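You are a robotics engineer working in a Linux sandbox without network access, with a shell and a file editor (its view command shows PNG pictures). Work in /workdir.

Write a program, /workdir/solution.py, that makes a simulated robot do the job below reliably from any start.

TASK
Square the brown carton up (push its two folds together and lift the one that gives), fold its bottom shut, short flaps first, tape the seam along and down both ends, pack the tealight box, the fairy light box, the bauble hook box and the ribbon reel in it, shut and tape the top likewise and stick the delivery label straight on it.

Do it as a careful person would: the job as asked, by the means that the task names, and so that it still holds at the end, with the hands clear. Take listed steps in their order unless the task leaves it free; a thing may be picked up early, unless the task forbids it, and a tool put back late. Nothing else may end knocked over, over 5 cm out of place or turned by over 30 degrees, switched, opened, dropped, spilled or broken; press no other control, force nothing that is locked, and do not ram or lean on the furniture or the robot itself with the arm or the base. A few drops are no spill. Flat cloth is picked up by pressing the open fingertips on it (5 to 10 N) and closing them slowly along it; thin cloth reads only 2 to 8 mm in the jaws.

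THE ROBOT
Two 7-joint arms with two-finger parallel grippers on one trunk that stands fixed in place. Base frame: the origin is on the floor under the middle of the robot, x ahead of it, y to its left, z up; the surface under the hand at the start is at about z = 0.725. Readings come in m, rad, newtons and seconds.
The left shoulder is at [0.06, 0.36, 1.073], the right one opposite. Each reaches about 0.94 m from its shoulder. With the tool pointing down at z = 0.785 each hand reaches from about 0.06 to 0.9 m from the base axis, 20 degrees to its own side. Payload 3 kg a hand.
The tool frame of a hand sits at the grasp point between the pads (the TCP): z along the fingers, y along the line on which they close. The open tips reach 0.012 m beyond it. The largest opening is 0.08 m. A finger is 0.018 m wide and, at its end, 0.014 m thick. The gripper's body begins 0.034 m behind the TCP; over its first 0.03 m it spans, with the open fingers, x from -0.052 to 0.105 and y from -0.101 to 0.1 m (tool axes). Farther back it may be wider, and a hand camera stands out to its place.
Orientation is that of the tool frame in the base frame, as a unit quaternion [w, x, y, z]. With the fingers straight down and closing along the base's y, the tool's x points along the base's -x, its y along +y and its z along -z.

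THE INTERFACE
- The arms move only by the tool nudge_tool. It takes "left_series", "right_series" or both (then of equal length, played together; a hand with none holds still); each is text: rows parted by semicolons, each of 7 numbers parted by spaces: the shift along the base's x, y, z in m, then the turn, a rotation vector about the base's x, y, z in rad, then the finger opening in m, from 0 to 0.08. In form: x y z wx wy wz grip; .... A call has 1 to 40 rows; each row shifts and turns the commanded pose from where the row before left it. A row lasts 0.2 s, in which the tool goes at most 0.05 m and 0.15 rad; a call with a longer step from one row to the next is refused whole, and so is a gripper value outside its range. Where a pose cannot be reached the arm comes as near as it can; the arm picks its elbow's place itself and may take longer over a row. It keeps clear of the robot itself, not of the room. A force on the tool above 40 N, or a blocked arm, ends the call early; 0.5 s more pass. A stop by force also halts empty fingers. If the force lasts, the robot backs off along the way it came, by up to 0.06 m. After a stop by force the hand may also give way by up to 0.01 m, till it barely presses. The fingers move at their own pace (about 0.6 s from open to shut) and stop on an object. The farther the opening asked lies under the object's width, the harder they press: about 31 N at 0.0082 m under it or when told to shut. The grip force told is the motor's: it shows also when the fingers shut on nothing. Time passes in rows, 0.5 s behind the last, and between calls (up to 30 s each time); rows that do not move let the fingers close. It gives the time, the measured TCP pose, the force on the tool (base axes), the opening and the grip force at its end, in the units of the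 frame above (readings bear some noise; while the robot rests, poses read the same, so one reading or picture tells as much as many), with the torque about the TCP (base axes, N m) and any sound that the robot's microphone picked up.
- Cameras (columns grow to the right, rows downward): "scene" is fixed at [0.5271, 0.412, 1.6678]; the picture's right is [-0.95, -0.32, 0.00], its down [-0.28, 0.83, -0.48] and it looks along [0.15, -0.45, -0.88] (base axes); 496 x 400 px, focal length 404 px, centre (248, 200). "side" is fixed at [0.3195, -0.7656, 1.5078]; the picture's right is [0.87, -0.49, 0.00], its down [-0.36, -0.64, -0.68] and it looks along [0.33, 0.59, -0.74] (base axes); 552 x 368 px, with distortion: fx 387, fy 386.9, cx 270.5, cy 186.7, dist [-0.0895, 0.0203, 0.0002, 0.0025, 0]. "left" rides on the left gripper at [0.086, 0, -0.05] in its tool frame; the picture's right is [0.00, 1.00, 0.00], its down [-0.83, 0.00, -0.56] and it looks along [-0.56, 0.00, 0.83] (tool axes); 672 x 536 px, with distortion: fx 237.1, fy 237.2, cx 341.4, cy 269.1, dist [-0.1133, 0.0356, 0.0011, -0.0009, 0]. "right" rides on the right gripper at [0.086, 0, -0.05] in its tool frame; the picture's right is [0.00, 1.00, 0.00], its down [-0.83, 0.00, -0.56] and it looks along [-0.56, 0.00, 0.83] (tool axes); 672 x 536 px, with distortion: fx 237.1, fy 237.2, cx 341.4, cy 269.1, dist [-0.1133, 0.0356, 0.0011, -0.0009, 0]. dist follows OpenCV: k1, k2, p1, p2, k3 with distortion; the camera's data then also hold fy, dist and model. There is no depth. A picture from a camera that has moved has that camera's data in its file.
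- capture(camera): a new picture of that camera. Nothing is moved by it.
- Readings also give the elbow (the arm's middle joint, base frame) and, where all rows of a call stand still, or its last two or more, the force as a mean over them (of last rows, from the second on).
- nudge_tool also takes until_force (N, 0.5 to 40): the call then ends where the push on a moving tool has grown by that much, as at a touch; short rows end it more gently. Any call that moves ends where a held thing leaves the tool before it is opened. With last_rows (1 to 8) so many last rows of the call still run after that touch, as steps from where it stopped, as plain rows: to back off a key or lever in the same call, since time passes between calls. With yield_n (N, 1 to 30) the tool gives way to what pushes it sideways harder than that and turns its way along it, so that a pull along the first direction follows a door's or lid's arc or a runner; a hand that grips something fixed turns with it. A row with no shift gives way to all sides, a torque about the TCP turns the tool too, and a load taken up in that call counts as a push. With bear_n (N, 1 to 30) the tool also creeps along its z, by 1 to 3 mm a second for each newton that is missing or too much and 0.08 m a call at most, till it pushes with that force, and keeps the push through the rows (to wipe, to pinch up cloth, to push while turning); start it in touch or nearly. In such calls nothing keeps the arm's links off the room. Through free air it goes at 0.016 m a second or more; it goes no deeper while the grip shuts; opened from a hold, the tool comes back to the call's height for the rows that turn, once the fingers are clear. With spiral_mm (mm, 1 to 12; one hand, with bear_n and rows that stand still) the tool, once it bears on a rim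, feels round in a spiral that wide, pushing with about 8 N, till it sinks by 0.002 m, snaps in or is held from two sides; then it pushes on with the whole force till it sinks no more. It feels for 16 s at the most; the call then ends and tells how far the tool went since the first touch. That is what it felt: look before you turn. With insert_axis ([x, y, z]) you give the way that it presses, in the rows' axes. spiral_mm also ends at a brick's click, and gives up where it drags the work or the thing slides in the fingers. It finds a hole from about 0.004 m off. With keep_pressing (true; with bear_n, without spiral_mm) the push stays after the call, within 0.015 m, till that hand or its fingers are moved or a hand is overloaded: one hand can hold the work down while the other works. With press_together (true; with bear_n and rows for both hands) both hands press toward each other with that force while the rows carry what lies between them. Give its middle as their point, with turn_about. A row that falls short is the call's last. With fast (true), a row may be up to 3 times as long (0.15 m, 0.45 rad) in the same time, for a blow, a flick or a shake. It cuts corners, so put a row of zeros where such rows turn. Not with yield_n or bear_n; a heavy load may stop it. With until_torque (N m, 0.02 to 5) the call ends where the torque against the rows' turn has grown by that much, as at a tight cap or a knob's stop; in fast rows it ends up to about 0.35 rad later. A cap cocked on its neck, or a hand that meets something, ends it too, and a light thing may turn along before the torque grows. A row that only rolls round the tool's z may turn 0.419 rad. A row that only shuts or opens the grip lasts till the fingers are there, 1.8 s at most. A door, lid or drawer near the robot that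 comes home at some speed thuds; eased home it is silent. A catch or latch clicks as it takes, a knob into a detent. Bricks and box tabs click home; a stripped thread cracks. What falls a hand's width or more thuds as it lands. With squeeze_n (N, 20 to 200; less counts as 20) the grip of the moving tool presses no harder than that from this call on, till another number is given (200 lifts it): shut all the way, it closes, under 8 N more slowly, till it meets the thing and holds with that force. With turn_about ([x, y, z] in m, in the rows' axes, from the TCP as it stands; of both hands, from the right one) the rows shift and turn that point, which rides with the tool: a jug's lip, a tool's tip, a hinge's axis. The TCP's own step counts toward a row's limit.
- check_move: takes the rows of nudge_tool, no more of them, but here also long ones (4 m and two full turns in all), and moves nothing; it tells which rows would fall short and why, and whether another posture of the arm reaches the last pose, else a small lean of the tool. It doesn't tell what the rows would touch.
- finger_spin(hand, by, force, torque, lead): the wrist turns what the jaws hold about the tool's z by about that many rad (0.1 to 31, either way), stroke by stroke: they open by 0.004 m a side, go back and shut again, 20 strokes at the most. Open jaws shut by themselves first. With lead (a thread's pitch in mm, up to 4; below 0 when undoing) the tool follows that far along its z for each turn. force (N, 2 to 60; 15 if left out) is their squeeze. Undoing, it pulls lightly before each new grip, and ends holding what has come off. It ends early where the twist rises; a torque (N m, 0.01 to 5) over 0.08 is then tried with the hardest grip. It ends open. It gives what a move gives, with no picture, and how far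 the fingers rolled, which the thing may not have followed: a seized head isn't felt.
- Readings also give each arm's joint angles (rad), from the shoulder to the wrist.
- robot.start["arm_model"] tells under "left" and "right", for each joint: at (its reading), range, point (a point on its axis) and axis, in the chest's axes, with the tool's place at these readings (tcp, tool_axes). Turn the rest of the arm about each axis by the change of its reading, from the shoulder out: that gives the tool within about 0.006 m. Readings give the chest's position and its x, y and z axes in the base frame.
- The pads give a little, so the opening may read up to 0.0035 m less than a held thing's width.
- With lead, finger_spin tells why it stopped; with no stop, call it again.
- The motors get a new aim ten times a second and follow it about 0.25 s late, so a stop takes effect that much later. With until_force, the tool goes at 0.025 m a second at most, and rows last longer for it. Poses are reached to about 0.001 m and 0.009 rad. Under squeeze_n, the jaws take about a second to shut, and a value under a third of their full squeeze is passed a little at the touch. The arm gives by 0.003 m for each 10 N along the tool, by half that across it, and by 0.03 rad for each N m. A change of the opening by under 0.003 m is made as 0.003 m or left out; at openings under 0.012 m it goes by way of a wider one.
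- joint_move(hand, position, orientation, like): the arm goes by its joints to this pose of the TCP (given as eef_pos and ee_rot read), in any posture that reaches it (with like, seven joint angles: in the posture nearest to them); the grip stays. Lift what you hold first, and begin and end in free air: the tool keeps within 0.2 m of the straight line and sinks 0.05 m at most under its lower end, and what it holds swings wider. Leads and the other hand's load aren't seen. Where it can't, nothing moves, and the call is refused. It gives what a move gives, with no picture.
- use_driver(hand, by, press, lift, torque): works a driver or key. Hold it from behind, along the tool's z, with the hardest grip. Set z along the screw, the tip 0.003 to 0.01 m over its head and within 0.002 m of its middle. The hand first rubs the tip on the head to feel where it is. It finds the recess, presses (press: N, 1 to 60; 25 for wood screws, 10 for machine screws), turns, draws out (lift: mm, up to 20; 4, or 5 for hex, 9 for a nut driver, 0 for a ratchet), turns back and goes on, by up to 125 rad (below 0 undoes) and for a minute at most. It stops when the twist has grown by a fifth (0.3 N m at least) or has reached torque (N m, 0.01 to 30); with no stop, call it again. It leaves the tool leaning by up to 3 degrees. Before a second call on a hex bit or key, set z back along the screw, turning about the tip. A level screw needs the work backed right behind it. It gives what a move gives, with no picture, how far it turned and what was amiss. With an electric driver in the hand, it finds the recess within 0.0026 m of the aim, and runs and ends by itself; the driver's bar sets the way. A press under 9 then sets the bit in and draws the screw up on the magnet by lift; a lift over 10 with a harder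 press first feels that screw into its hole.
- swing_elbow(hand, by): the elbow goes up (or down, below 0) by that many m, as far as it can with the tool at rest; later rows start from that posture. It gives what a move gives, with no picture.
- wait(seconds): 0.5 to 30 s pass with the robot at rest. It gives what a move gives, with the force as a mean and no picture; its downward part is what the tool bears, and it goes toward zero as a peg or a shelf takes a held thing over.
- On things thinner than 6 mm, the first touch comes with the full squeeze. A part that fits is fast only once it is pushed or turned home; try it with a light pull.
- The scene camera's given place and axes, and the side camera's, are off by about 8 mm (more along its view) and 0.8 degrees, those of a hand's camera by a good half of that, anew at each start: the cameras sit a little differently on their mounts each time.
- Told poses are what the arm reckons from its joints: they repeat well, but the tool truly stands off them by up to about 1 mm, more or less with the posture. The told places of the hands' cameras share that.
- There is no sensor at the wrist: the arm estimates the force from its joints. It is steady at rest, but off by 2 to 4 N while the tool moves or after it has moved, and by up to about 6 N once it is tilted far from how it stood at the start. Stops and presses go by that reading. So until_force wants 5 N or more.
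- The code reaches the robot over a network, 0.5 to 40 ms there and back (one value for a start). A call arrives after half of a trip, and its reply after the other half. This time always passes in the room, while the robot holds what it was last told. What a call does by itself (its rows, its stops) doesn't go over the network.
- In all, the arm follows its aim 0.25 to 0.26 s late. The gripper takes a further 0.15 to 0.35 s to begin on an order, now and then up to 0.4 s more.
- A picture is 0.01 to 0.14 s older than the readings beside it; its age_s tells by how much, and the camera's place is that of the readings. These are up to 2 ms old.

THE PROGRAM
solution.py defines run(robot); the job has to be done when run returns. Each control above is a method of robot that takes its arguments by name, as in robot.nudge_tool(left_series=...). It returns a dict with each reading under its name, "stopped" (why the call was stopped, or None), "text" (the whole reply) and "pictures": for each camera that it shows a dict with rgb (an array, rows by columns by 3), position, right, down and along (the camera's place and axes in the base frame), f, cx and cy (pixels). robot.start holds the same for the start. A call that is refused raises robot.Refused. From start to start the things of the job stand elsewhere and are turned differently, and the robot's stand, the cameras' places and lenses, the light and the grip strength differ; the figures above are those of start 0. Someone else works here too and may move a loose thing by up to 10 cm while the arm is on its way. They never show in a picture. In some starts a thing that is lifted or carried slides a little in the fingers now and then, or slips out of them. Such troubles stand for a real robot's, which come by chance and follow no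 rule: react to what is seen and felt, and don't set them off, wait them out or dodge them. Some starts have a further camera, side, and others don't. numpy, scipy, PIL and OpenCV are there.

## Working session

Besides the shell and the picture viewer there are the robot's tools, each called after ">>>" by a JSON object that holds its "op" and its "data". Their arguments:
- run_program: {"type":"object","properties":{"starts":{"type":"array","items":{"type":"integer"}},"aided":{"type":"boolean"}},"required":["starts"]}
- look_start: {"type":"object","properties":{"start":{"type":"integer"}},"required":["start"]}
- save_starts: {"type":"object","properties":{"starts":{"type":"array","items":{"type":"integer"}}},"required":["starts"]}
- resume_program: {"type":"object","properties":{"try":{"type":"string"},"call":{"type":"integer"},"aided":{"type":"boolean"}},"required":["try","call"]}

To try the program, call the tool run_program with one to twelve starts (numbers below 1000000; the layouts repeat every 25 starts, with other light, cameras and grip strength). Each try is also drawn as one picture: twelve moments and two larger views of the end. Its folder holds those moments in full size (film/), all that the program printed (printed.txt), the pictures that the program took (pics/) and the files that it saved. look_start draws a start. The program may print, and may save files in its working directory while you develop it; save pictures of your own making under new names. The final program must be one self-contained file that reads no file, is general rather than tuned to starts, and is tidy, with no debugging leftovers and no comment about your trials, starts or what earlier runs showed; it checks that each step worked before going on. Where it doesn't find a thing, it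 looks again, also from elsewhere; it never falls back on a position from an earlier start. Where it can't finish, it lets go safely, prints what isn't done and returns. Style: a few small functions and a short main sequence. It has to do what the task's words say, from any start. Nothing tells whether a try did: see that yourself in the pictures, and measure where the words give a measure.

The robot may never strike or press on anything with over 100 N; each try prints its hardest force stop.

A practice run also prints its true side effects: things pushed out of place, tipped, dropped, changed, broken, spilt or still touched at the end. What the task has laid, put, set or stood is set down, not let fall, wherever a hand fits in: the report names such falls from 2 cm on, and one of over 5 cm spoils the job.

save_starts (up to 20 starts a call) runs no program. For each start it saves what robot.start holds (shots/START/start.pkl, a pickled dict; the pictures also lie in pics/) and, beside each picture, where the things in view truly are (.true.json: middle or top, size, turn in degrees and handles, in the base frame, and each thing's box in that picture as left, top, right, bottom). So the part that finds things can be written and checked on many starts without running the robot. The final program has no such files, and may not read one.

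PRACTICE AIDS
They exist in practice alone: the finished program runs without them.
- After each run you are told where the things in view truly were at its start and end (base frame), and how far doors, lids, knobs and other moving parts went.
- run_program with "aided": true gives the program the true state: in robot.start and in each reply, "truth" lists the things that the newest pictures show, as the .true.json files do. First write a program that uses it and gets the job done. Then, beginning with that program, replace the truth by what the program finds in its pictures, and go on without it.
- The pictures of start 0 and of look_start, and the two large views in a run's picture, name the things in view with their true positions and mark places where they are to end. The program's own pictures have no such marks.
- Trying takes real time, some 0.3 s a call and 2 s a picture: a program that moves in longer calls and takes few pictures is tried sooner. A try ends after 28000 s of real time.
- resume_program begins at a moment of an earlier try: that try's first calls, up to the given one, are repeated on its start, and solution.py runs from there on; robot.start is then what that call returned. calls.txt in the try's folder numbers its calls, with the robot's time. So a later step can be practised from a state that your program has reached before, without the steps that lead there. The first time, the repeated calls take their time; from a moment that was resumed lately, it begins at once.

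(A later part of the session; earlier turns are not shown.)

```bash
cd /workdir && cat src/3_sight.py
```

```text
# ---------------------------------------------------------------- seeing

# Each colour's hue (the direction of log R/G and log B/G), the tolerance of that, and its least saturation.
HUES = {'card': (-61, 16, 0.2), 'red': (-4, 26, 0.4), 'red or amber': (-35, 60, 0.5),
        'green': (-140, 40, 0.14), 'blue': (138, 40, 0.12)}
GLOSSY = ('green', 'blue')       # these show white where they glare
COLOURS = {'carton': 'card', 'tape gun': 'red', 'label': 'paper', 'tealight box': 'green', 'fairy light box': 'blue',
           'ribbon reel': 'red', 'bauble hook box': 'white'}
HANDLE_SECTION = [*itertools.product((-0.011, 0.011), (-0.0125, 0.0125)), *itertools.product((-0.0074, 0.0074), (-0.016, 0.016))]
# Things of which only some parts show the colour.
MARKS = {'tape gun': [drum(0.002, 0.0015, 0.0384, (TABLE + 0.0535, TABLE + 0.054)),
                      np.array([[(x, -0.0256 + y, TABLE + 0.029 + z) for y, z in HANDLE_SECTION] for x in (-0.186, -0.061)])],
         'ribbon reel': [drum(0, 0, 0.024, (TABLE + 0.0298, TABLE + 0.03))],
         'bauble hook box': [block((-0.0325, 0.0325), (-0.0225, 0.0225), (TABLE + 0.0248, TABLE + 0.025))]}
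# For a search: the size of the patch of colour, the turn after which it looks the same, and the area.
GOODS_AREA = (0.48, 1.02, -0.42, 0.47)
SEARCH = {'carton': (0.25, 180, (0.5, 0.9, -0.45, 0.1)), 'tape gun': (0.07, 360, (0.5, 1.1, -0.8, 0.05)),
          'label': (0.09, 180, (0.55, 1.05, -0.85, -0.35)), 'tealight box': (0.07, 180, GOODS_AREA),
          'fairy light box': (0.06, 180, GOODS_AREA), 'bauble hook box': (0.05, 180, GOODS_AREA), 'ribbon reel': (0.05, 1, GOODS_AREA)}
Sighting = namedtuple('Sighting', 'quality spot form')
CLEAR = 1.3                      # the quality of a sighting that is beyond doubt
ENOUGH = {'white': 1.05, 'paper': 1.05, 'red or amber': 0.65}    # the least quality, where it differs from the usual
FLAP_DOUBT = 150                 # pixels of card in the wrong place
LOOSE_MOUNT = vec(0.004, 0.004, 0.005, 0.5, 0.5, 0.5)


def quality(sighting):
    return sighting.quality


def looseness(name):
    """How far a rough spot of the thing may be off; the round reel has no yaw to fit."""
    return vec(0.01, 0.01, 0 if name == 'ribbon reel' else 5)


def ramp(value, low, high):
    return np.clip((value - low) / (high - low), 0, 1)


def sample(image, pixels):
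    """The image's values at an array of pixel places; zero outside it."""
    places = np.clip(pixels, -9, 9999).astype(np.float32)
    return cv2.remap(image, places.reshape(len(places), -1, 2), None, cv2.INTER_LINEAR).reshape(places.shape[:-1] + image.shape[2:])


class View:
    """A picture of a hand's camera, freed of distortion. The mount corrects the camera's told place."""

    def __init__(self, picture, mount):
        self.lens = np.array([[picture['f'], 0, picture['cx']], [0, picture.get('fy', picture['f']), picture['cy']], [0, 0, 1]])
        flat = cv2.undistort(picture['rgb'], self.lens, np.array(picture.get('dist', np.zeros(5)), float))
        self.rgb = cv2.GaussianBlur(flat.astype(np.float32), (0, 0), 0.7)
        self.axes = np.c_[picture['right'], picture['down'], picture['along']]
        self.place, self.mount = np.array(picture['position']), mount
        self.free = np.pad(np.ones(np.array(flat.shape[:2]) // 2 - 6, np.uint8), 3)
        self.grey, self.maps = None, {}

    def screen(self, shape):
        """Leave out what the shape hides."""
        self.free[cv2.dilate(self.shadow(shape), np.ones((9, 9))) > 0] = 0

    def project(self, points):
        """Pixels, and depths along the camera's axis."""
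        local = ((points - self.place) @ self.axes - self.mount[:3]) @ rot(self.mount[3:], 1)
        return local @ self.lens[:2].T / np.maximum(local[..., 2:], 0.01), local[..., 2]

    def shadow(self, shape):
        """What the shape covers, at half the picture's size."""
        mask = np.zeros_like(self.free)
        for prism in shape:
            pixels, depth = self.project(prism.reshape(-1, 3))
            if depth.max() > 0.02:
                cv2.fillConvexPoly(mask, cv2.convexHull((4 * pixels - 2).round().astype(np.int32)), 1, shift=3)
        return mask

    def sees(self, pixels):
        return sample(self.free, pixels / 2) > 0

    def table_grey(self):
        pixels, _ = self.project(grid(0.58, 0.92, -0.7, 0.38, 0.01, TABLE).reshape(-1, 3))
        colours = sample(self.rgb, pixels)[self.sees(pixels)]
        near = np.abs(np.log((colours + 1) / np.median(colours, axis=0))).max(axis=1) < 0.3
        return np.median(colours[near], axis=0)

    def likeness(self, colour):
        """From 0 to 1, how much each pixel is of the colour; at half the picture's size."""
        if colour not in self.maps:
            tone = np.log((cv2.resize(self.rgb, self.free.shape[::-1], interpolation=cv2.INTER_AREA) + 4) / (self.grey + 4))
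            red, blue = tone[..., 0] - tone[..., 1], tone[..., 2] - tone[..., 1]
            like = ramp(tone.mean(axis=2), 0.3, 0.7)
            if colour in ('white', 'paper'):
                like *= ramp(np.hypot(red, blue), 0.4, 0.27)
            elif colour != 'light':
                hue, tolerance, least = HUES[colour]
                off = abs(wrap(np.degrees(np.arctan2(blue, red)) - hue))
                like = ramp(off, tolerance, tolerance / 2) * ramp(np.hypot(red, blue), 0.75 * least, 1.15 * least)
            self.maps[colour] = like.astype(np.float32)
        return self.maps[colour]

    def likeness_at(self, colour, pixels):
        return sample(self.likeness(colour), pixels / 2 - 0.25)

    def fill(self, shape, colour):
        """The number of pixels in the shape's outline and the colour's sum over them; the same for a rim round it."""
        mask = self.shadow(shape)
        zones = mask & self.free, (cv2.dilate(mask, np.ones((7, 7))) - mask) & self.free
        maps = self.likeness(colour), self.likeness('light' if colour == 'white' else colour)
        return np.array([cv2.countNonZero(zone) * vec(1, cv2.mean(like, zone)[0]) for like, zone in zip(maps, zones)])

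    def shows_tape(self, points, across):
        """For each point on the card, whether a strip through it looks unlike the bare card on both sides."""
        offsets = vec(-0.016, -0.01, 0.01, 0.016, -0.045, -0.038, 0.038, 0.045)
        pixels, depth = self.project(points[:, None] + offsets[:, None] * across)
        tone = np.log(sample(self.rgb, pixels) + 4)
        change = np.median(tone[:, :4], axis=1) - np.median(tone[:, 4:], axis=1)
        self.signal = np.where((self.sees(pixels) & (depth > 0.03)).all(axis=1), np.maximum(change[:, 0] - change[:, 2], change.min(axis=1)), np.nan) #D
        tinted, glaring = change[:, 0] - change[:, 2] > 0.2, change.min(axis=1) > 0.2
        return (self.sees(pixels) & (depth > 0.03)).all(axis=1) & (tinted | glaring)

    def outline(self, shape):
        """Places along the shape's outline: the weights that mix each from its corners, and the outward directions."""
        corners = np.concatenate([prism.reshape(-1, 3) for prism in shape])
        pixels, depth = self.project(corners)
        pick, mixes, normals, first = np.eye(len(corners)), [], [], 0
        for prism in shape:
            hull = first + cv2.convexHull(pixels[first:first + prism.size // 3].astype(np.float32), returnPoints=False).ravel()
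            first += prism.size // 3
            for a, b in zip(hull, np.roll(hull, -1)):
                along = pixels[b] - pixels[a]
                count = int(np.clip(np.linalg.norm(along) / 6, 1, 40))
                share = (np.arange(count)[:, None] + 0.5) / count
                mixes.append(pick[a] * (1 - share) + pick[b] * share)
                normals.append(np.tile(vec(along[1], -along[0]) / (np.linalg.norm(along) + 1e-9), (count, 1)))
        mix, normal = np.concatenate(mixes), np.concatenate(normals)
        places, depth = self.project(mix @ corners)
        keep = self.sees(places) & (depth > 0.03) & (sample(self.shadow(shape), (places + 4 * normal) / 2) == 0)
        return mix[keep], normal[keep], places[keep]

    def edges(self, places, normal, colour, reach):
        """How far along each direction the colour's edge lies; nan where there is none within reach."""
        steps = np.arange(-reach - 3, reach + 3.1, 0.25)
        line = places[:, None] + steps[:, None] * normal[:, None]
        rgb, like = sample(self.rgb, line), self.likeness_at(colour, line)
        if colour in GLOSSY:
            like = np.maximum(like, 0.5 * self.likeness_at('white', line))
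        change = np.linalg.norm(rgb[:, 16:-8] - rgb[:, 8:-16], axis=2)
        inside, outside, steps = like[:, :-24], like[:, 24:], steps[12:-12]
        rough = (change * (inside + 0.1) * (1.2 - outside) * np.exp(-(steps / reach) ** 2 / 2)).argmax(axis=1)
        best = np.where(abs(steps - steps[rough, None]) <= 1, change, 0).argmax(axis=1)
        rows = np.arange(len(places))
        return np.where((change[rows, best] > 8) & (inside[rows, best] > 0.2) & (abs(steps[best]) < reach), steps[best], np.nan)


def grid(x_from, x_to, y_from, y_to, step, z):
    x, y = np.mgrid[x_from:x_to:step, y_from:y_to:step]
    return np.dstack([x, y, z + 0 * x])


def overlap(views, shape, colour):
    """A score that peaks where the colour fills the shape, and the colour's contrast across the outline."""
    (area, inside), (rim_area, outside) = sum(view.fill(shape, colour) for view in views)
    return inside - 0.4 * area - 0.5 * outside, inside / (area + 10) - outside / (rim_area + 1)


def climb(score, values, steps):
    """Change the values in place, one by one and in ever smaller steps, as long as the score grows."""
    best = score()
    for scale in (1, 0.5, 0.25):
        for _ in range(8):
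            before = best
            for index, way in itertools.product(np.flatnonzero(steps), (scale, -scale)):
                values[index] += way * steps[index]
                now = score()
                if now > best:
                    best = now
                else:
                    values[index] -= way * steps[index]
            if best == before:
                break


def fit_edges(views, things, values, spreads, reaches=(7, 4, 2.5)):
    """Change the values in place until the outlines of the things, each a shape's function and a colour, lie on edges.

    Returns the share of the outlines that does.
    """
    cuts = np.cumsum([len(array) for array in values])[:-1]
    guess, spread = np.concatenate(values), np.concatenate(spreads)
    state = np.zeros(len(guess))

    def misses(state, matches):
        for array, part in zip(values, np.split(guess + state * spread, cuts)):
            array[:] = part
        corners = [np.concatenate([prism.reshape(-1, 3) for prism in shape_of()]) for shape_of, _ in things]
        return np.concatenate([[]] + [((view.project(mix @ corners[index])[0] - aims) * normal).sum(axis=1)
                                      for view, index, mix, normal, aims in matches])

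    for reach in reaches:
        matches, total = [], 5
        for view, (index, (shape_of, colour)) in itertools.product(views, enumerate(things)):
            mix, normal, places = view.outline(shape_of())
            if len(places):
                offset = view.edges(places, normal, colour, reach)
                found = ~np.isnan(offset)
                matches.append((view, index, mix[found], normal[found], (places + offset[:, None] * normal)[found]))
                total += len(places)
        miss = misses(state, matches)
        slopes = np.array([(misses(state + 0.01 * unit, matches) - miss) / 0.01 for unit in np.eye(len(state))]).T
        step = 0 * state
        for scale in np.linspace(reach, reach / 5, 8):
            weighted = slopes.T / (1 + ((miss + slopes @ step) / scale) ** 2) ** 2 / 4
            step = -np.linalg.solve(weighted @ slopes + np.eye(len(state)), weighted @ miss + state)
        state += step
        miss = misses(state, matches)
    return (abs(miss) < 1.5).sum() / total


def likely_spots(views, colour, level, size, area):
    """Where on a level plane a patch of the colour of about that size stands out most."""
    places = grid(*area, 0.005, level)
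    seen, colours = 0.5, 0
    for view in views:
        pixels, depth = view.project(places)
        shown = view.sees(pixels) & (depth > 0.03)
        seen, colours = seen + shown, colours + shown * view.likeness_at(colour, pixels)
    border = cv2.BORDER_CONSTANT if size > 0.1 else cv2.BORDER_REFLECT      # a large patch all but fills its area
    inner, outer = (cv2.GaussianBlur(colours / seen, (0, 0), size * share / 0.005, borderType=border) for share in (0.3, 0.8))
    height = inner - 1.6 * outer
    peaks = (height == cv2.dilate(height, np.ones((7, 7)))) & (height > 0.3 * height.max()) & (height > 0.02)
    return places[peaks][np.argsort(-height[peaks])[:5], :2]


class Bench:
    """The arms, and what the hand cameras have shown of the things on the table."""

    def __init__(self, robot):
        self.robot, self.arms = robot, Arms(robot)
        self.mounts, self.grey = {hand: np.zeros(6) for hand in SIDE}, {}
        self.stance, self.form, self.lie = FLAT, np.zeros(5), HUB_UP
        self.spot = {}           # the things on the table
        self.stowed = set()      # what is in or on the carton
        self.home = None         # where the tape gun belongs

    def shape(self, name, form=None):
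        if name == 'carton':
            return flat_shape() if self.stance == FLAT else carton_shape(self.stance, self.form if form is None else form)
        return good_shape(name) if name in GOODS else gun_shape(self.lie) if name == 'tape gun' else label_shape()

    def points_of(self, name):
        return at(self.spot[name], cloud(feeder_shape() if name == 'label' else self.shape(name)))

    def points(self, *but):
        return np.concatenate([np.zeros((0, 3))] + [self.points_of(name) for name in self.spot if name not in but])

    def colour(self, name):
        return 'red or amber' if name == 'tape gun' and self.lie != HUB_UP else COLOURS[name]

    def marks(self, name, spot, form=None, raised=0):
        """The parts of the thing that show its colour, were it at the spot."""
        parts = self.shape(name)[:3] if self.colour(name) != COLOURS[name] else MARKS.get(name) or self.shape(name, form)
        return [at(spot, prism) + raised * Z for prism in parts]

    def view(self, hand):
        view = View(self.robot.capture(camera=hand)['pictures'][hand], self.mounts[hand])
        for each in SIDE:
            pose = self.arms.pose(each)
            view.screen(hand_shape(pose, self.arms.width(each)))
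            if each in self.arms.held:
                name, grasp = self.arms.held[each]
                view.screen([(prism - grasp.p) @ grasp.R @ pose.R.T + pose.p for prism in self.shape(name)])
        if hand not in self.grey:
            self.grey[hand] = view.table_grey()
        view.grey = self.grey[hand]
        return view

    def fit(self, name, views, spot, form, raised=0):
        """Fit the thing's outline to the edges in the pictures, from the spot and the form on."""
        spot, form, colour, bends = spot.copy(), form.copy(), self.colour(name), np.zeros(5)
        if name == 'carton' and self.stance != FLAT:
            bends[0] = 6 if self.stance == ON_END else 1
            bends[1:] = (form[1:] < 80) * (self.stance in (BOTTOM_UP, UPRIGHT)) * (8 if len(views) > 1 else 2)
        things = [(lambda: self.marks(name, spot, form, raised), colour)]
        on_edges = fit_edges(views, things, [spot, form], [0.4 * looseness(name), bends])
        return Sighting(on_edges + overlap(views, things[0][0](), colour)[1], spot, form)

    def roam(self, name, views, spot, form, raised=0):
        """Move the outline onto the nearest patch of the thing's colour and fit it there."""
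        spot = spot.copy()
        climb(lambda: overlap(views, self.marks(name, spot, form, raised), self.colour(name))[0], spot, 1.4 * looseness(name))
        starts = [vec(*at(spot, along * X)[:2], spot[2]) for along in (0, 0.007, -0.007, 0.014, -0.014)]
        return max((self.fit(name, views, start, form, raised) for start in starts), key=quality)

    def guesses(self, name, views, area, raised=0):
        """The spots in the area at which the thing most likely is."""
        size, period, _ = SEARCH[name]
        colour, scored = self.colour(name), []
        level = self.marks(name, 0 * Z, raised=raised)[0][..., 2].max()
        for place in likely_spots(views, colour, level, size, area):
            spots = [vec(*place, yaw) for yaw in np.arange(-period / 2, period / 2, 15)]
            scores = [overlap(views, self.marks(name, spot, raised=raised), colour)[0] for spot in spots]
            scored.append((max(scores), spots[np.argmax(scores)]))
        return [spot for _, spot in sorted(scored, key=lambda pair: -pair[0])[:3]]

    def sight(self, name, views, spot, form, area=None, raised=0):
        """The best sighting at or near the spot, or else anywhere in the area."""
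        best = Sighting(0, spot, form)
        if spot is not None:
            best = self.fit(name, views, spot, form, raised)
            best = max(best, self.roam(name, views, spot, form, raised), key=lambda other: other.quality + 0.04 * (other is best))
        if area and best.quality < CLEAR:
            best = max([best] + [self.roam(name, views, guess, form, raised) for guess in self.guesses(name, views, area, raised)], key=quality)
        print('   sight', name, len(views), round(best.quality, 2), best.spot is None or best.spot.round(4), best.form.round() if name == 'carton' else '') #D
        return best

    def seen_form(self, views, spot, form):
        """The carton's form, with any flap put right that the views clearly show at another angle."""
        for index in range(1, 5):
            forms = [np.where(np.arange(5) == index, angle, form) for angle in (form[index], -55, -25, 0, 50, 90)]
            scores = [overlap(views, self.marks('carton', spot, other), 'card')[0] for other in forms]
            if max(scores) > scores[0] + FLAP_DOUBT:
                form = forms[np.argmax(scores)]
        return form

    def find_lie(self, views, area):
        """Tell on which side the gun lies."""
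        qualities = []
        for self.lie in range(len(LIES)):
            qualities.append(self.sight('tape gun', views, None, self.form, area).quality)
            if qualities[HUB_UP] > CLEAR:
                break
        self.lie = int(np.argmax(qualities))

    def find(self, name, views, area=None):
        """Take the thing's spot from the views; returns whether they show it."""
        if name != 'carton' and self.stance != FLAT:
            for view in views:
                view.screen(self.marks('carton', self.spot['carton']))
        if name == 'tape gun' and area and self.home is not None:
            self.find_lie(views, area)
        best = self.sight(name, views, self.spot.get(name), self.form, area)
        if name == 'carton' and self.stance in (BOTTOM_UP, UPRIGHT) and len(views) > 1:
            spot = best.spot if best.quality > CLEAR else self.spot[name]
            form = self.seen_form(views, spot, best.form)
            if form is not best.form:
                best = max(best, self.sight(name, views, spot, form), key=quality)
        found = best.quality > ENOUGH.get(self.colour(name), 0.85)
        if found:
            self.spot[name], self.form = best.spot, best.form
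        return found

    def look(self, name, *hands):
        """Find the thing again with these hands' cameras; returns its spot."""
        require(self.find(name, [self.view(hand) for hand in hands]), f'the {name} is not where it was')
        return self.spot[name]

    def stays(self, name, hand):
        """Whether the thing, though partly hidden, is still seen at its spot."""
        seen = self.sight(name, [self.view(hand)], self.spot[name], self.form)
        return seen.quality > 0.6 and apart(seen.spot, self.spot[name]) < 0.014

    def calibrate(self, views):
        """Correct the cameras' mounts so that all views agree on the things that are easy to tell."""
        found = {name: self.sight(name, views, None, self.form, SEARCH[name][2]) for name in COLOURS if name != 'bauble hook box'}
        spots = {name: sighting.spot for name, sighting in found.items() if sighting.quality > 0.75}
        things = [(lambda name=name: self.marks(name, spots[name]), COLOURS[name]) for name in spots]
        fit_edges(views, things, [*spots.values(), *self.mounts.values()], [*map(looseness, spots), LOOSE_MOUNT, LOOSE_MOUNT],
                  reaches=(8, 6, 5, 4, 3, 2.5))
```

```bash
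cd /workdir && sed -n 1,440p src/4_steps.py
```

```text
# ---------------------------------------------------------------- looking round

# Places (x, y, z, yaw, lean) of the left hand, which the right hand mirrors; the second round is for what is still missing.
SURVEY = [[(0.56, 0.2, 1.08, 0, 0), (0.62, 0.12, 1.04, -70, 0), (0.56, 0.07, 1.02, 50, 10), (0.66, 0.09, 1.04, -150, 18)],
          [(0.68, 0.3, 1.06, -90, 0), (0.7, 0.1, 1.06, 0, 10), (0.5, 0.12, 1.06, 0, 0)]]


def both(pose_of, *args):
    """Mirrored ways for the two hands, from a function of the side and each of the values."""
    return {hand: [pose_of(s, *values) for values in zip(*args)] for hand, s in SIDE.items()}


def park(bench, *hands):
    """Bring the hands to their places beside the work, with the arms in the plain posture."""
    arms = bench.arms
    rest = {hand: Pose(vec(0.64, -0.04 + 0.46 * SIDE[hand], 1.06), DOWN, 0.08) for hand in hands}
    try:
        arms.travel(**rest)
    except Trouble:
        if min(arms.goal[hand].p[2] for hand in hands) < 1.0:
            raise
    for hand in hands:
        if arms.tangled(hand, 0.8) or np.linalg.norm(arms.goal[hand].p - rest[hand].p) > 0.01:
            print('   untangle', hand, arms.readings[hand + '_joint angles']) #D
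            arms.untangle(hand, rest[hand])


def form_in(stance):
    """The form of a carton that has just come into the stance."""
    return vec(15 * (stance == ON_END), 0, 0, 0, 0)


def find_stance(bench, views):
    """After a turn that went wrong, the carton may be a quarter further on or back."""
    options = []
    for stance, form in [(bench.stance, bench.form)] + [(s, form_in(s)) for s in (bench.stance + 1, bench.stance - 1)]:
        if FLAT <= stance <= UPRIGHT:
            bench.stance, bench.form = stance, form
            options.append((bench.sight('carton', views, None, form, SEARCH['carton'][2]).quality - 0.2 * bool(options), stance, form))
    _, bench.stance, bench.form = max(options, key=lambda option: option[0])


def survey(bench):
    """Look over the table from several places and find all that is on it."""
    missing = [name for name in COLOURS if name not in bench.stowed and name not in [held for held, _ in bench.arms.held.values()]]
    views = []
    for places in SURVEY:
        for x, y, z, yaw, lean in places:
            bench.arms.move(**{hand: [Pose(vec(x, s * (y + 0.12) - 0.12, z), aim(s * yaw, lean, 180), 0.08)] for hand, s in SIDE.items()})
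            views += [bench.view(hand) for hand in SIDE]
        if not bench.spot:
            bench.calibrate(views)
        elif 'carton' in missing:
            find_stance(bench, views)
        missing = [name for name in missing if not bench.find(name, views, SEARCH[name][2])]
        if not missing:
            break
    for name in missing:
        print(f'The {name} is not to be seen on the table.')
        if name != 'carton':
            bench.spot.pop(name, None)
    require('carton' not in missing, 'the carton is not found')
    if bench.home is None:
        bench.home = bench.spot.get('tape gun')


def approach(bench, name, height=1.06, **hover):
    """Bring the hands to poses near the thing and look, until it is seen to have stayed as it was."""
    require(name in bench.spot, f'the {name} is not found')
    for _ in range(4):
        spot, form = bench.spot[name], bench.form
        bench.arms.travel(spot, height, **hover)
        moved = apart(spot, bench.look(name, *hover))
        require(abs(bench.form - form).max() < 25, 'the carton or a flap does not stand as it should')
        if moved < 0.012:
            return bench.spot[name]
        require(name not in GOODS, f'the {name} has been moved')
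        height = 0
    raise Trouble(f'the {name} keeps moving')


def inspect_carton(bench):
    """Look at the squared carton from both sides."""
    level = MIDDLE[bench.stance] + 0.23
    return approach(bench, 'carton', **{hand: tip((-0.02, 0.21 * s, level), aim(-90 * s, 12, 90 * s), 0.08)
                                        for hand, s in SIDE.items()})


# ---------------------------------------------------------------- squaring the carton

def room_to_open(spot, others):
    """How much room the flat carton and the hands at its folds have at a spot."""
    zones = [((-0.128, -FOLD, 0), (0.128, FOLD, 2)), ((-0.105, -FOLD - 0.045, 0), (0.105, FOLD + 0.035, 2)),
             ((-0.02, -FOLD - 0.085, 0), (0.02, FOLD + 0.04, 2))]
    return gap(seen_from(spot, others), zones)


def slide_flat(bench, goal):
    arms = bench.arms
    press = tip((0, -0.035, TABLE + 0.025), DOWN, 0.08)
    spot = approach(bench, 'carton', 0.95, right=shifted(press, 0.18 * Z))
    arms.move(spot, right=[press])
    arms.shift('right', -0.025 * Z, until_force=6)
    press.p[2] = arms.goal['right'].p[2]
    arms.move(spot + 1.05 * (goal - spot), right=[press], step=0.008, turn=2, bear_n=8)
    arms.shift('right', 0.22 * Z)
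    bench.spot['carton'] = goal
    bench.look('carton', 'right')


def make_room(bench):
    """Slide the flat carton, under the fingertips, to where both its folds are free."""
    offsets = itertools.product((-0.005, 0.015), np.arange(-0.08, 0.1, 0.01), range(-12, 13, 4))
    spots = [WORK * (1, 1, 0) + offset for offset in offsets]
    for _ in range(8):
        here, others = bench.spot['carton'], bench.points('carton')
        goal = max(spots, key=lambda spot: min(room_to_open(spot, others), 0.03) - 0.05 * apart(spot, WORK))
        room = room_to_open(goal, others)
        print('   room', round(room, 3), goal, here.round(3), round(room_to_open(here, others), 3)) #D
        if room < 0.012:
            nearest = min(GOODS.keys() & bench.spot, key=lambda name: room_to_open(goal, bench.points_of(name)))
            require(move_aside(bench, nearest, 0.16), f'the {nearest} cannot be moved out of the way')
        elif apart(here, goal) < 0.04 and room_to_open(here, others) > min(room, 0.02) - 0.01:
            return
        else:
            slide_flat(bench, goal)
    raise Trouble('there is no room to open the carton')


def on_folds(opening, rise, left_lean, right_lean, slide, lift, squeeze):
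    """A finger edge of each hand in the groove of a fold, for a carton opened and tipped by these angles."""
    hinge = vec(0, FOLD - LENGTH + slide, TABLE + CARD + lift)
    left = hinge + LENGTH * vec(0, cos(rise), sin(rise)) + 0.0007 * max(0, cos(opening)) * Z
    right = hinge + WIDTH * vec(0, -cos(opening - rise), sin(opening - rise))
    right -= vec(0, 0.001 * sin(opening), 0.0025 * max(0, cos(opening)))
    inward = squeeze * (right - left) / np.linalg.norm(right - left)
    poses = []
    for point, R in ((left + inward, aim(90, left_lean, 90)), (right - inward, aim(-90, right_lean, -90))):
        poses.append(tip(point - FINGER * R[:, 0], R, 0.05))
    return poses


def follow_folds(arms, keys, first_spot, last_spot):
    """Carry the carton between its folds through the keys, each being the arguments of on_folds."""
    ways = []
    for share in np.linspace(0, 1, 5 * len(keys) - 4)[1:]:
        key = [np.interp(share, np.linspace(0, 1, len(keys)), column) for column in zip(*keys)]
        ways.append([placed(first_spot + share * (last_spot - first_spot), pose) for pose in on_folds(*key)])
    arms.move(left=[left for left, _ in ways], right=[right for _, right in ways], step=0.01, turn=3)


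def feel_table(arms, hand):
    """Touch the table with the finger's edge; returns how far that stands off its told height."""
    arms.shift(hand, -0.016 * Z, until_force=6, step=0.001)
    p, R, _ = arms.goal[hand]
    arms.shift(hand, 0.002 * Z)
    return np.clip(p[2] + TIP * R[2, 2] - FINGER * abs(R[2, 0]) - TABLE - 0.0002, -0.002, 0.002) * Z


def open_up(bench):
    """Push the folds together, lift the one that gives, bend the corners past square and stand the carton on end."""
    arms = bench.arms
    left, right = on_folds(2, 0, 10, 15, 0, 0, -0.007)
    spot = approach(bench, 'carton', 0.95, left=shifted(left, 0.13 * Z), right=shifted(right, 0.13 * Z))
    arms.move(spot, left=[shifted(left, 0.008 * Z)], right=[shifted(right, 0.008 * Z)], step=0.03)
    errors = [feel_table(arms, hand) for hand in SIDE]
    print('   table', errors) #D
    for opening, squeeze in ((2, -0.007), (2, 0.006), (6, 0.006), (6, 0.011), (10, 0.009), (15, 0.005)):
        left, right = map(shifted, on_folds(opening, 0, 10, 15, 0, 0, squeeze), errors)
        arms.move(spot, left=[left], right=[right], step=0.003)
        print('   open', opening, arms.force('left'), arms.force('right')) #D
    raised, bent = (35, 0, 15, 15, 0, 0.045, 0.002), (135, 43, 80, 32, -0.04, 0.008, 0.002)
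    follow_folds(arms, [(15, 0, 10, 15, 0, 0, 0.005), (35, 0, 15, 15, 0, 0.008, 0.002), raised], spot, spot)
    print('   raised', arms.force('left'), arms.force('right')) #D
    goal = vec(*at(WORK, 0.0365 * Y)[:2], WORK[2])
    follow_folds(arms, [raised, (55, 0, 37, 15, -0.02, 0.045, 0.002), (85, 14, 55, 21, -0.04, 0.03, 0.002),
                        (110, 25, 73, 25, -0.04, 0.015, 0.002), bent], spot, goal)
    arms.wait(20)
    print('   bent', arms.force('left'), arms.force('right')) #D
    follow_folds(arms, [bent, (115, 62, 45, 48, 0, 0.008, 0.002), (100, 74, 25, 58, 0.03, 0.003, 0.002),
                        (90, 78, 15, 58, 0.04, 0.0005, 0.002), (84, 76, 15, 56, 0.04, 0.0005, 0.002)], goal, goal)
    left, right = arms.goal['left'], arms.goal['right']
    arms.move(left=[shifted(left, vec(0, 0.02, 0.03))], right=[shifted(right, vec(0, -0.025, 0.02))], step=0.01)
    arms.move(left=[shifted(left, vec(0, 0.08, 0.06))], right=[shifted(right, vec(0, -0.06, 0.13))])
    check_turn(bench)


def check_turn(bench):
    """See that the carton stands at the work place in its next stance."""
    bench.stance += 1
    bench.spot['carton'], bench.form = WORK, form_in(bench.stance)
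    inspect_carton(bench)


def square_up(bench):
    if bench.stance == FLAT:
        make_room(bench)
        fetch_goods(bench)
        open_up(bench)


# For each stance: the hands' roll at the start, the grip from the carton's middle, and the wrists' lean.
ROLLS = {ON_END: (-90, vec(0, 0, 0.046), 0), BOTTOM_UP: (-35, vec(-0.046, 0, 0), 0),
         ON_OTHER_END: (-90, vec(-0.026, 0, 0.038), 12)}


def roll_over(bench):
    """Take the carton by its long walls between both hands, turn it by a quarter and set it down."""
    arms = bench.arms
    start, offset, lean = ROLLS[bench.stance]
    hold = -0.008 if lean else -0.006
    first = MIDDLE[bench.stance] * Z + offset
    last = MIDDLE[bench.stance + 1] * Z + rot(Y, 90) @ offset

    def clasp(side, point, turned, spare):
        reach = WIDTH / 2 + CARD + FINGER * sin(lean) + spare
        return tip(point + side * reach * Y, rot(Y, start + turned) @ aim(90 * side, 90 - lean, 90 * side), 0.08 if lean else 0.06)

    def swing(side, share):
        """The light carton turns in the air; with only its top flaps open it tips close over the table."""
        height = (first[2] - TABLE) * cos(90 * share) + (last[2] - TABLE) * sin(90 * share) + 0.015 if lean else 0.225
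        point = vec(first[0] + share * (last[0] - first[0]), 0, TABLE + height)
        return placed(spot + share * (WORK - spot), clasp(side, point, 90 * share, hold))

    spot = approach(bench, 'carton', **{hand: clasp(s, first + 0.06 * Z, 0, 0.08) for hand, s in SIDE.items()})
    arms.move(spot, **both(clasp, [first], [0], [0.025]))
    arms.move(spot, **both(clasp, [first], [0], [hold]), step=0.005)
    print('   clasp', lean, hold, arms.force('left'), arms.force('right')) #D
    require(arms.force('left')[1] - arms.force('right')[1] > 4, 'the hands did not meet the carton')
    arms.move(**both(swing, np.linspace(0, 1, 17)), step=0.02)
    print('   turned', arms.force('left'), arms.force('right'), arms.heard); arms.heard = '' #D
    arms.move(WORK, **both(clasp, [last + 0.015 * Z], [90], [hold]), step=0.02)
    arms.move(WORK, **both(clasp, [last - 0.0005 * Z] * 2, [90, 90], [hold, 0.015]), step=0.005)
    arms.move(WORK, **both(clasp, [last + 0.03 * Z], [90], [0.07]))
    check_turn(bench)


def stand(bench, stance):
    square_up(bench)
    while bench.stance < stance:
        roll_over(bench)
    require(bench.stance == stance, 'the carton has turned too far')


# ---------------------------------------------------------------- flaps

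def rim(bench):
    """The height of the long flaps' creases."""
    return MIDDLE[bench.stance] + HEIGHT / 2


def on_flap(bench, out, angle, radius, R, grip, inside=False):
    """The fingertips against a flap that stands at the angle (0 upright, 90 shut), so far from its crease."""
    is_long = abs(out[1])
    crease = out * (WIDTH if is_long else LENGTH) / 2 + (rim(bench) - (0 if is_long else STEP)) * Z
    face = (out * cos(angle) + Z * sin(angle)) * (-1 if inside else 1)
    along = Z * cos(angle) - out * sin(angle)
    bulk = FINGER * abs(face @ R[:, 0]) + (0.012 + grip / 2) * abs(face @ R[:, 1])
    if not inside:
        overhang = max(0, face @ R[:, 2]) / max(0.3, -along @ R[:, 2]) if angle < 0 else 0
        bulk += CARD / 2 + (FLAP - radius) * overhang
    return tip(crease + radius * along + bulk * face, R, grip)


def from_side(side, lean):
    return aim(-90 * side, lean, 90 * side)


def from_end(side, angle=0):
    """The left hand works the near short flap and the right hand the far one, leaning back where that is far out."""
    return aim(0, 33, 180) if side > 0 else aim(180, np.interp(angle, (-60, -15), (12, 0)), 180)


def expect_flaps(bench, flaps, angles):
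    bench.form = bench.form.copy()
    bench.form[flaps] = angles


def sweep(bench, pose_of, first, last, back, hold, wide=0):
    """Both hands swing a pair of flaps, so that their pushes cancel, and hold them until the creases have set."""
    arms = bench.arms
    start = {hand: shifted(pose_of(s, first), -s * wide * X) for hand, s in SIDE.items()}
    spot = approach(bench, 'carton', **{hand: shifted(pose, 0.1 * Z) for hand, pose in start.items()})
    arms.move(spot, **{hand: [pose] for hand, pose in start.items()}, step=0.03)
    arms.move(spot, **both(pose_of, np.linspace(first, last, 18)), step=0.012)
    print('   swept', arms.force('left'), arms.force('right')) #D
    arms.wait(hold)
    arms.move(spot, **both(pose_of, np.linspace(last, back, 6)[1:]), step=0.02)
    arms.move(**{hand: [shifted(arms.goal[hand], vec(0, y * s, 0.09)) for y in (0, 0.09)] for hand, s in SIDE.items()})


def spread_long_flaps(bench):
    def push(side, angle):
        radius, lean = np.interp(angle, (-100, -60, 0), (0.047, 0.051, 0.066)), np.interp(angle, (-35, 9), (14, 23))
        return on_flap(bench, side * Y, angle, radius, from_side(side, lean), 0.04, True)

    if bench.form[LONG].max() > -30:
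        sweep(bench, push, 9, -100, -35, 3)
        expect_flaps(bench, LONG, SPLAYED[LONG])


def spread_short_flaps(bench):
    def push(side, angle):
        R = aim(0, np.interp(angle, (-50, 0), (22, 33)), 180) if side > 0 else from_end(side)
        return on_flap(bench, -side * X, angle, np.interp(angle, (-85, 0), (0.05, 0.066)), R, 0, True)

    if bench.form[SHORT].max() > -25:
        sweep(bench, push, 12, -85, -25, 5)
        expect_flaps(bench, SHORT, SPLAYED[SHORT])


def open_flaps(bench):
    """Bend the top flaps outward, out of the packing hand's way."""
    spread_long_flaps(bench)
    spread_short_flaps(bench)
    inspect_carton(bench)


def fold_short_flaps(bench):
    def push(side, angle):
        return on_flap(bench, -side * X, angle, np.interp(angle, (20, 115), (0.058, 0.045)), from_end(side, angle), 0)

    splayed = bench.form[SHORT].min() < -12
    sweep(bench, push, -58 if splayed else -15, 108, 35, 15, 0.025 * splayed)
    expect_flaps(bench, SHORT, 62)
    inspect_carton(bench)


def fold_long_flaps(bench):
    """The right hand keeps both short flaps down until the left has folded a long one over them."""
    arms = bench.arms

    def push(side, angle, lean=45):
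        return on_flap(bench, side * Y, angle, np.interp(angle, (30, 90), (0.059, 0.045)), from_side(side, lean), 0.05)

    def beside(side):
        return [shifted(push(side, -62), vec(0, 0.05 * side, 0.06)), shifted(push(side, -62), vec(0, 0.02 * side, -0.004))]

    hold = tip((0, -0.045, rim(bench) - 0.002), aim(90), 0.08)
    spot = approach(bench, 'carton', left=shifted(beside(1)[0], 0.06 * Z), right=shifted(hold, 0.12 * Z))
    arms.move(spot, right=[shifted(hold, 0.055 * Z)], left=beside(1))
    arms.move(spot, right=[hold], step=0.01)
    print('   hold', arms.force('right')) #D
    arms.move(spot, left=[push(1, angle) for angle in range(-62, 59, 6)], step=0.01)
    arms.move(spot, right=[shifted(hold, 0.1 * Z), shifted(beside(-1)[0], 0.06 * Z), *beside(-1)])
    arms.move(spot, left=[push(1, angle, np.interp(angle, (58, 90), (45, 8))) for angle in range(62, 91, 4)], step=0.01)
    arms.shift('left', -0.004 * Z, step=0.003)
    print('   A down', arms.force('left')) #D
    arms.move(spot, right=[push(-1, angle) for angle in range(-62, 95, 6)], step=0.01)
    arms.wait(8)
    arms.move(spot, **both(lambda s, angle: push(s, angle, 8 if s > 0 else 45), range(90, 19, -10)), step=0.012)
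    arms.move(**{hand: [shifted(arms.goal[hand], vec(0, 0.06 * s, 0.08))] for hand, s in SIDE.items()})
    expect_flaps(bench, slice(1, 5), (89, 89, 48, 48))
    inspect_carton(bench)


def shut_flaps(bench):
    """Short flaps first; the long ones are spread beforehand, as the hands need their room."""
    if bench.form[SHORT].min() < 40:
        spread_long_flaps(bench)
        fold_short_flaps(bench)
    if bench.form[LONG].min() < 25:
        fold_long_flaps(bench)


# ---------------------------------------------------------------- tape

# The hand leans back until the handle's tail all but rests against it, so that the nose cannot droop.
GUN_GRASP = Pose(HANDLE, aim(0, 20, 180), 0.05)
NOSE = GUN_GRASP.R.T @ (ROLLER - HANDLE)     # the roller in the tool frame


def with_gun(point, tilt):
    """The pose that has the gun's roller at the point, its nose swung from straight down toward the robot."""
    R = rot(Y, tilt) @ aim(-90, 90, -90) @ DOWN @ GUN_GRASP.R
    return Pose(np.asarray(point, float) - R @ NOSE, R, None)


def gun_way(start, end, *via, step=0.04, lag=1.0):
    """Poses, one for each row, that turn the gun evenly while its roller goes by way of the points, with a lag above 1 late."""
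    points = np.array([start.p + start.R @ NOSE, *via, end.p + end.R @ NOSE])
    lengths = np.r_[0, np.linalg.norm(np.diff(points, axis=0), axis=1).cumsum()]
    count = int(np.ceil(max(lag * lengths[-1] / step, Rotation.from_matrix(end.R @ start.R.T).magnitude() / 0.11)))
    return [pose._replace(p=vec(*(np.interp(length, lengths, axis) for axis in points.T)) - pose.R @ NOSE)
            for length, pose in zip(lengths[-1] * np.linspace(0, 1, count + 1)[1:] ** lag, between('right', start, end, count))]


def take_gun(bench):
    arms = bench.arms
    spot = approach(bench, 'tape gun', 0.95, right=shifted(GUN_GRASP._replace(R=DOWN), 0.14 * Z))
    arms.move(spot, right=[shifted(GUN_GRASP, 0.06 * Z)], step=0.03)
    require(bench.stays('tape gun', 'right'), 'the tape gun has been moved')
    arms.move(spot, right=[shifted(GUN_GRASP, 0.01 * Z)], step=0.03)
    arms.move(spot, right=[GUN_GRASP], step=0.004)
    print('   at gun', arms.force('right'), off(arms)) #D
    arms.hold('right', 'tape gun', GUN_GRASP, 200)
    arms.shift('right', 0.03 * Z, step=0.015)
    print('   gun', arms.width('right'), arms.readings['right_finger_force'], off(arms)) #D
    require(0.018 < arms.width('right') < 0.026, 'the tape gun is not well in the hand')


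def put_gun_back(bench):
    """Carry the gun to its place the short way, over the carton if that is between."""
    arms, spot, start = bench.arms, bench.spot['carton'], bench.arms.goal['right']
    x, y, z = seen_from(spot, start.p + start.R @ NOSE)
    level = max(z, bench.points_of('carton')[:, 2].max() + 0.045)
    via = at(spot, [(x, y, level), (max(x, -0.02), -0.18, level)]) if y > -0.18 else ()
    arms.move(right=gun_way(start, placed(bench.home, shifted(GUN_GRASP, 0.035 * Z)), *via), step=0.049, turn=30)
    arms.move(bench.home, right=[shifted(GUN_GRASP, 0.0005 * Z)], step=0.006)
    print('   gun back', arms.width('right'), arms.force('right'), off(arms), arms.heard); arms.heard = '' #D
    arms.let_go('right', 0.05)
    arms.shift('right', 0.15 * Z)
    bench.spot['tape gun'] = bench.home
    bench.look('tape gun', 'right')


def press_flaps(bench):
    """Hold both long flaps down at their near end, with a fingertip of the left hand on each."""
    def press(angle):
        radius = np.interp(angle, (35, 90), (0.058, 0.05))
        half = WIDTH / 2 - radius * sin(angle) + CARD / 2 * cos(angle)
        return tip((-0.058, 0, rim(bench) + radius * cos(angle) + CARD / 2 * sin(angle)), aim(0, 12, 180), min(0.08, 2 * half))

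    spot = approach(bench, 'carton', left=shifted(press(35), 0.07 * Z))
    bench.arms.move(spot, left=[press(35)])
    bench.arms.move(spot, left=[press(angle) for angle in range(40, 91, 5)], step=0.006)
    bench.arms.shift('left', -0.01 * Z, step=0.003)
    print('   pressed', bench.arms.force('left')) #D


def run_tape(bench):
    """Up the far wall, along the seam and down the near wall, while the left hand holds the flaps shut."""
    arms, spot = bench.arms, bench.spot['carton']
    top, end = rim(bench) + CARD / 2, LENGTH / 2 + CARD

    def roll(*keys, first=()):
        """Each key is the roller's x, its height over the top, the gun's tilt and the roller's step in a row."""
        way = [arms.goal['right'], *first]
        for x, z, tilt, step in keys:
            way += gun_way(way[-1], placed(spot, with_gun((x, 0, top + z), tilt)), step=step)
```

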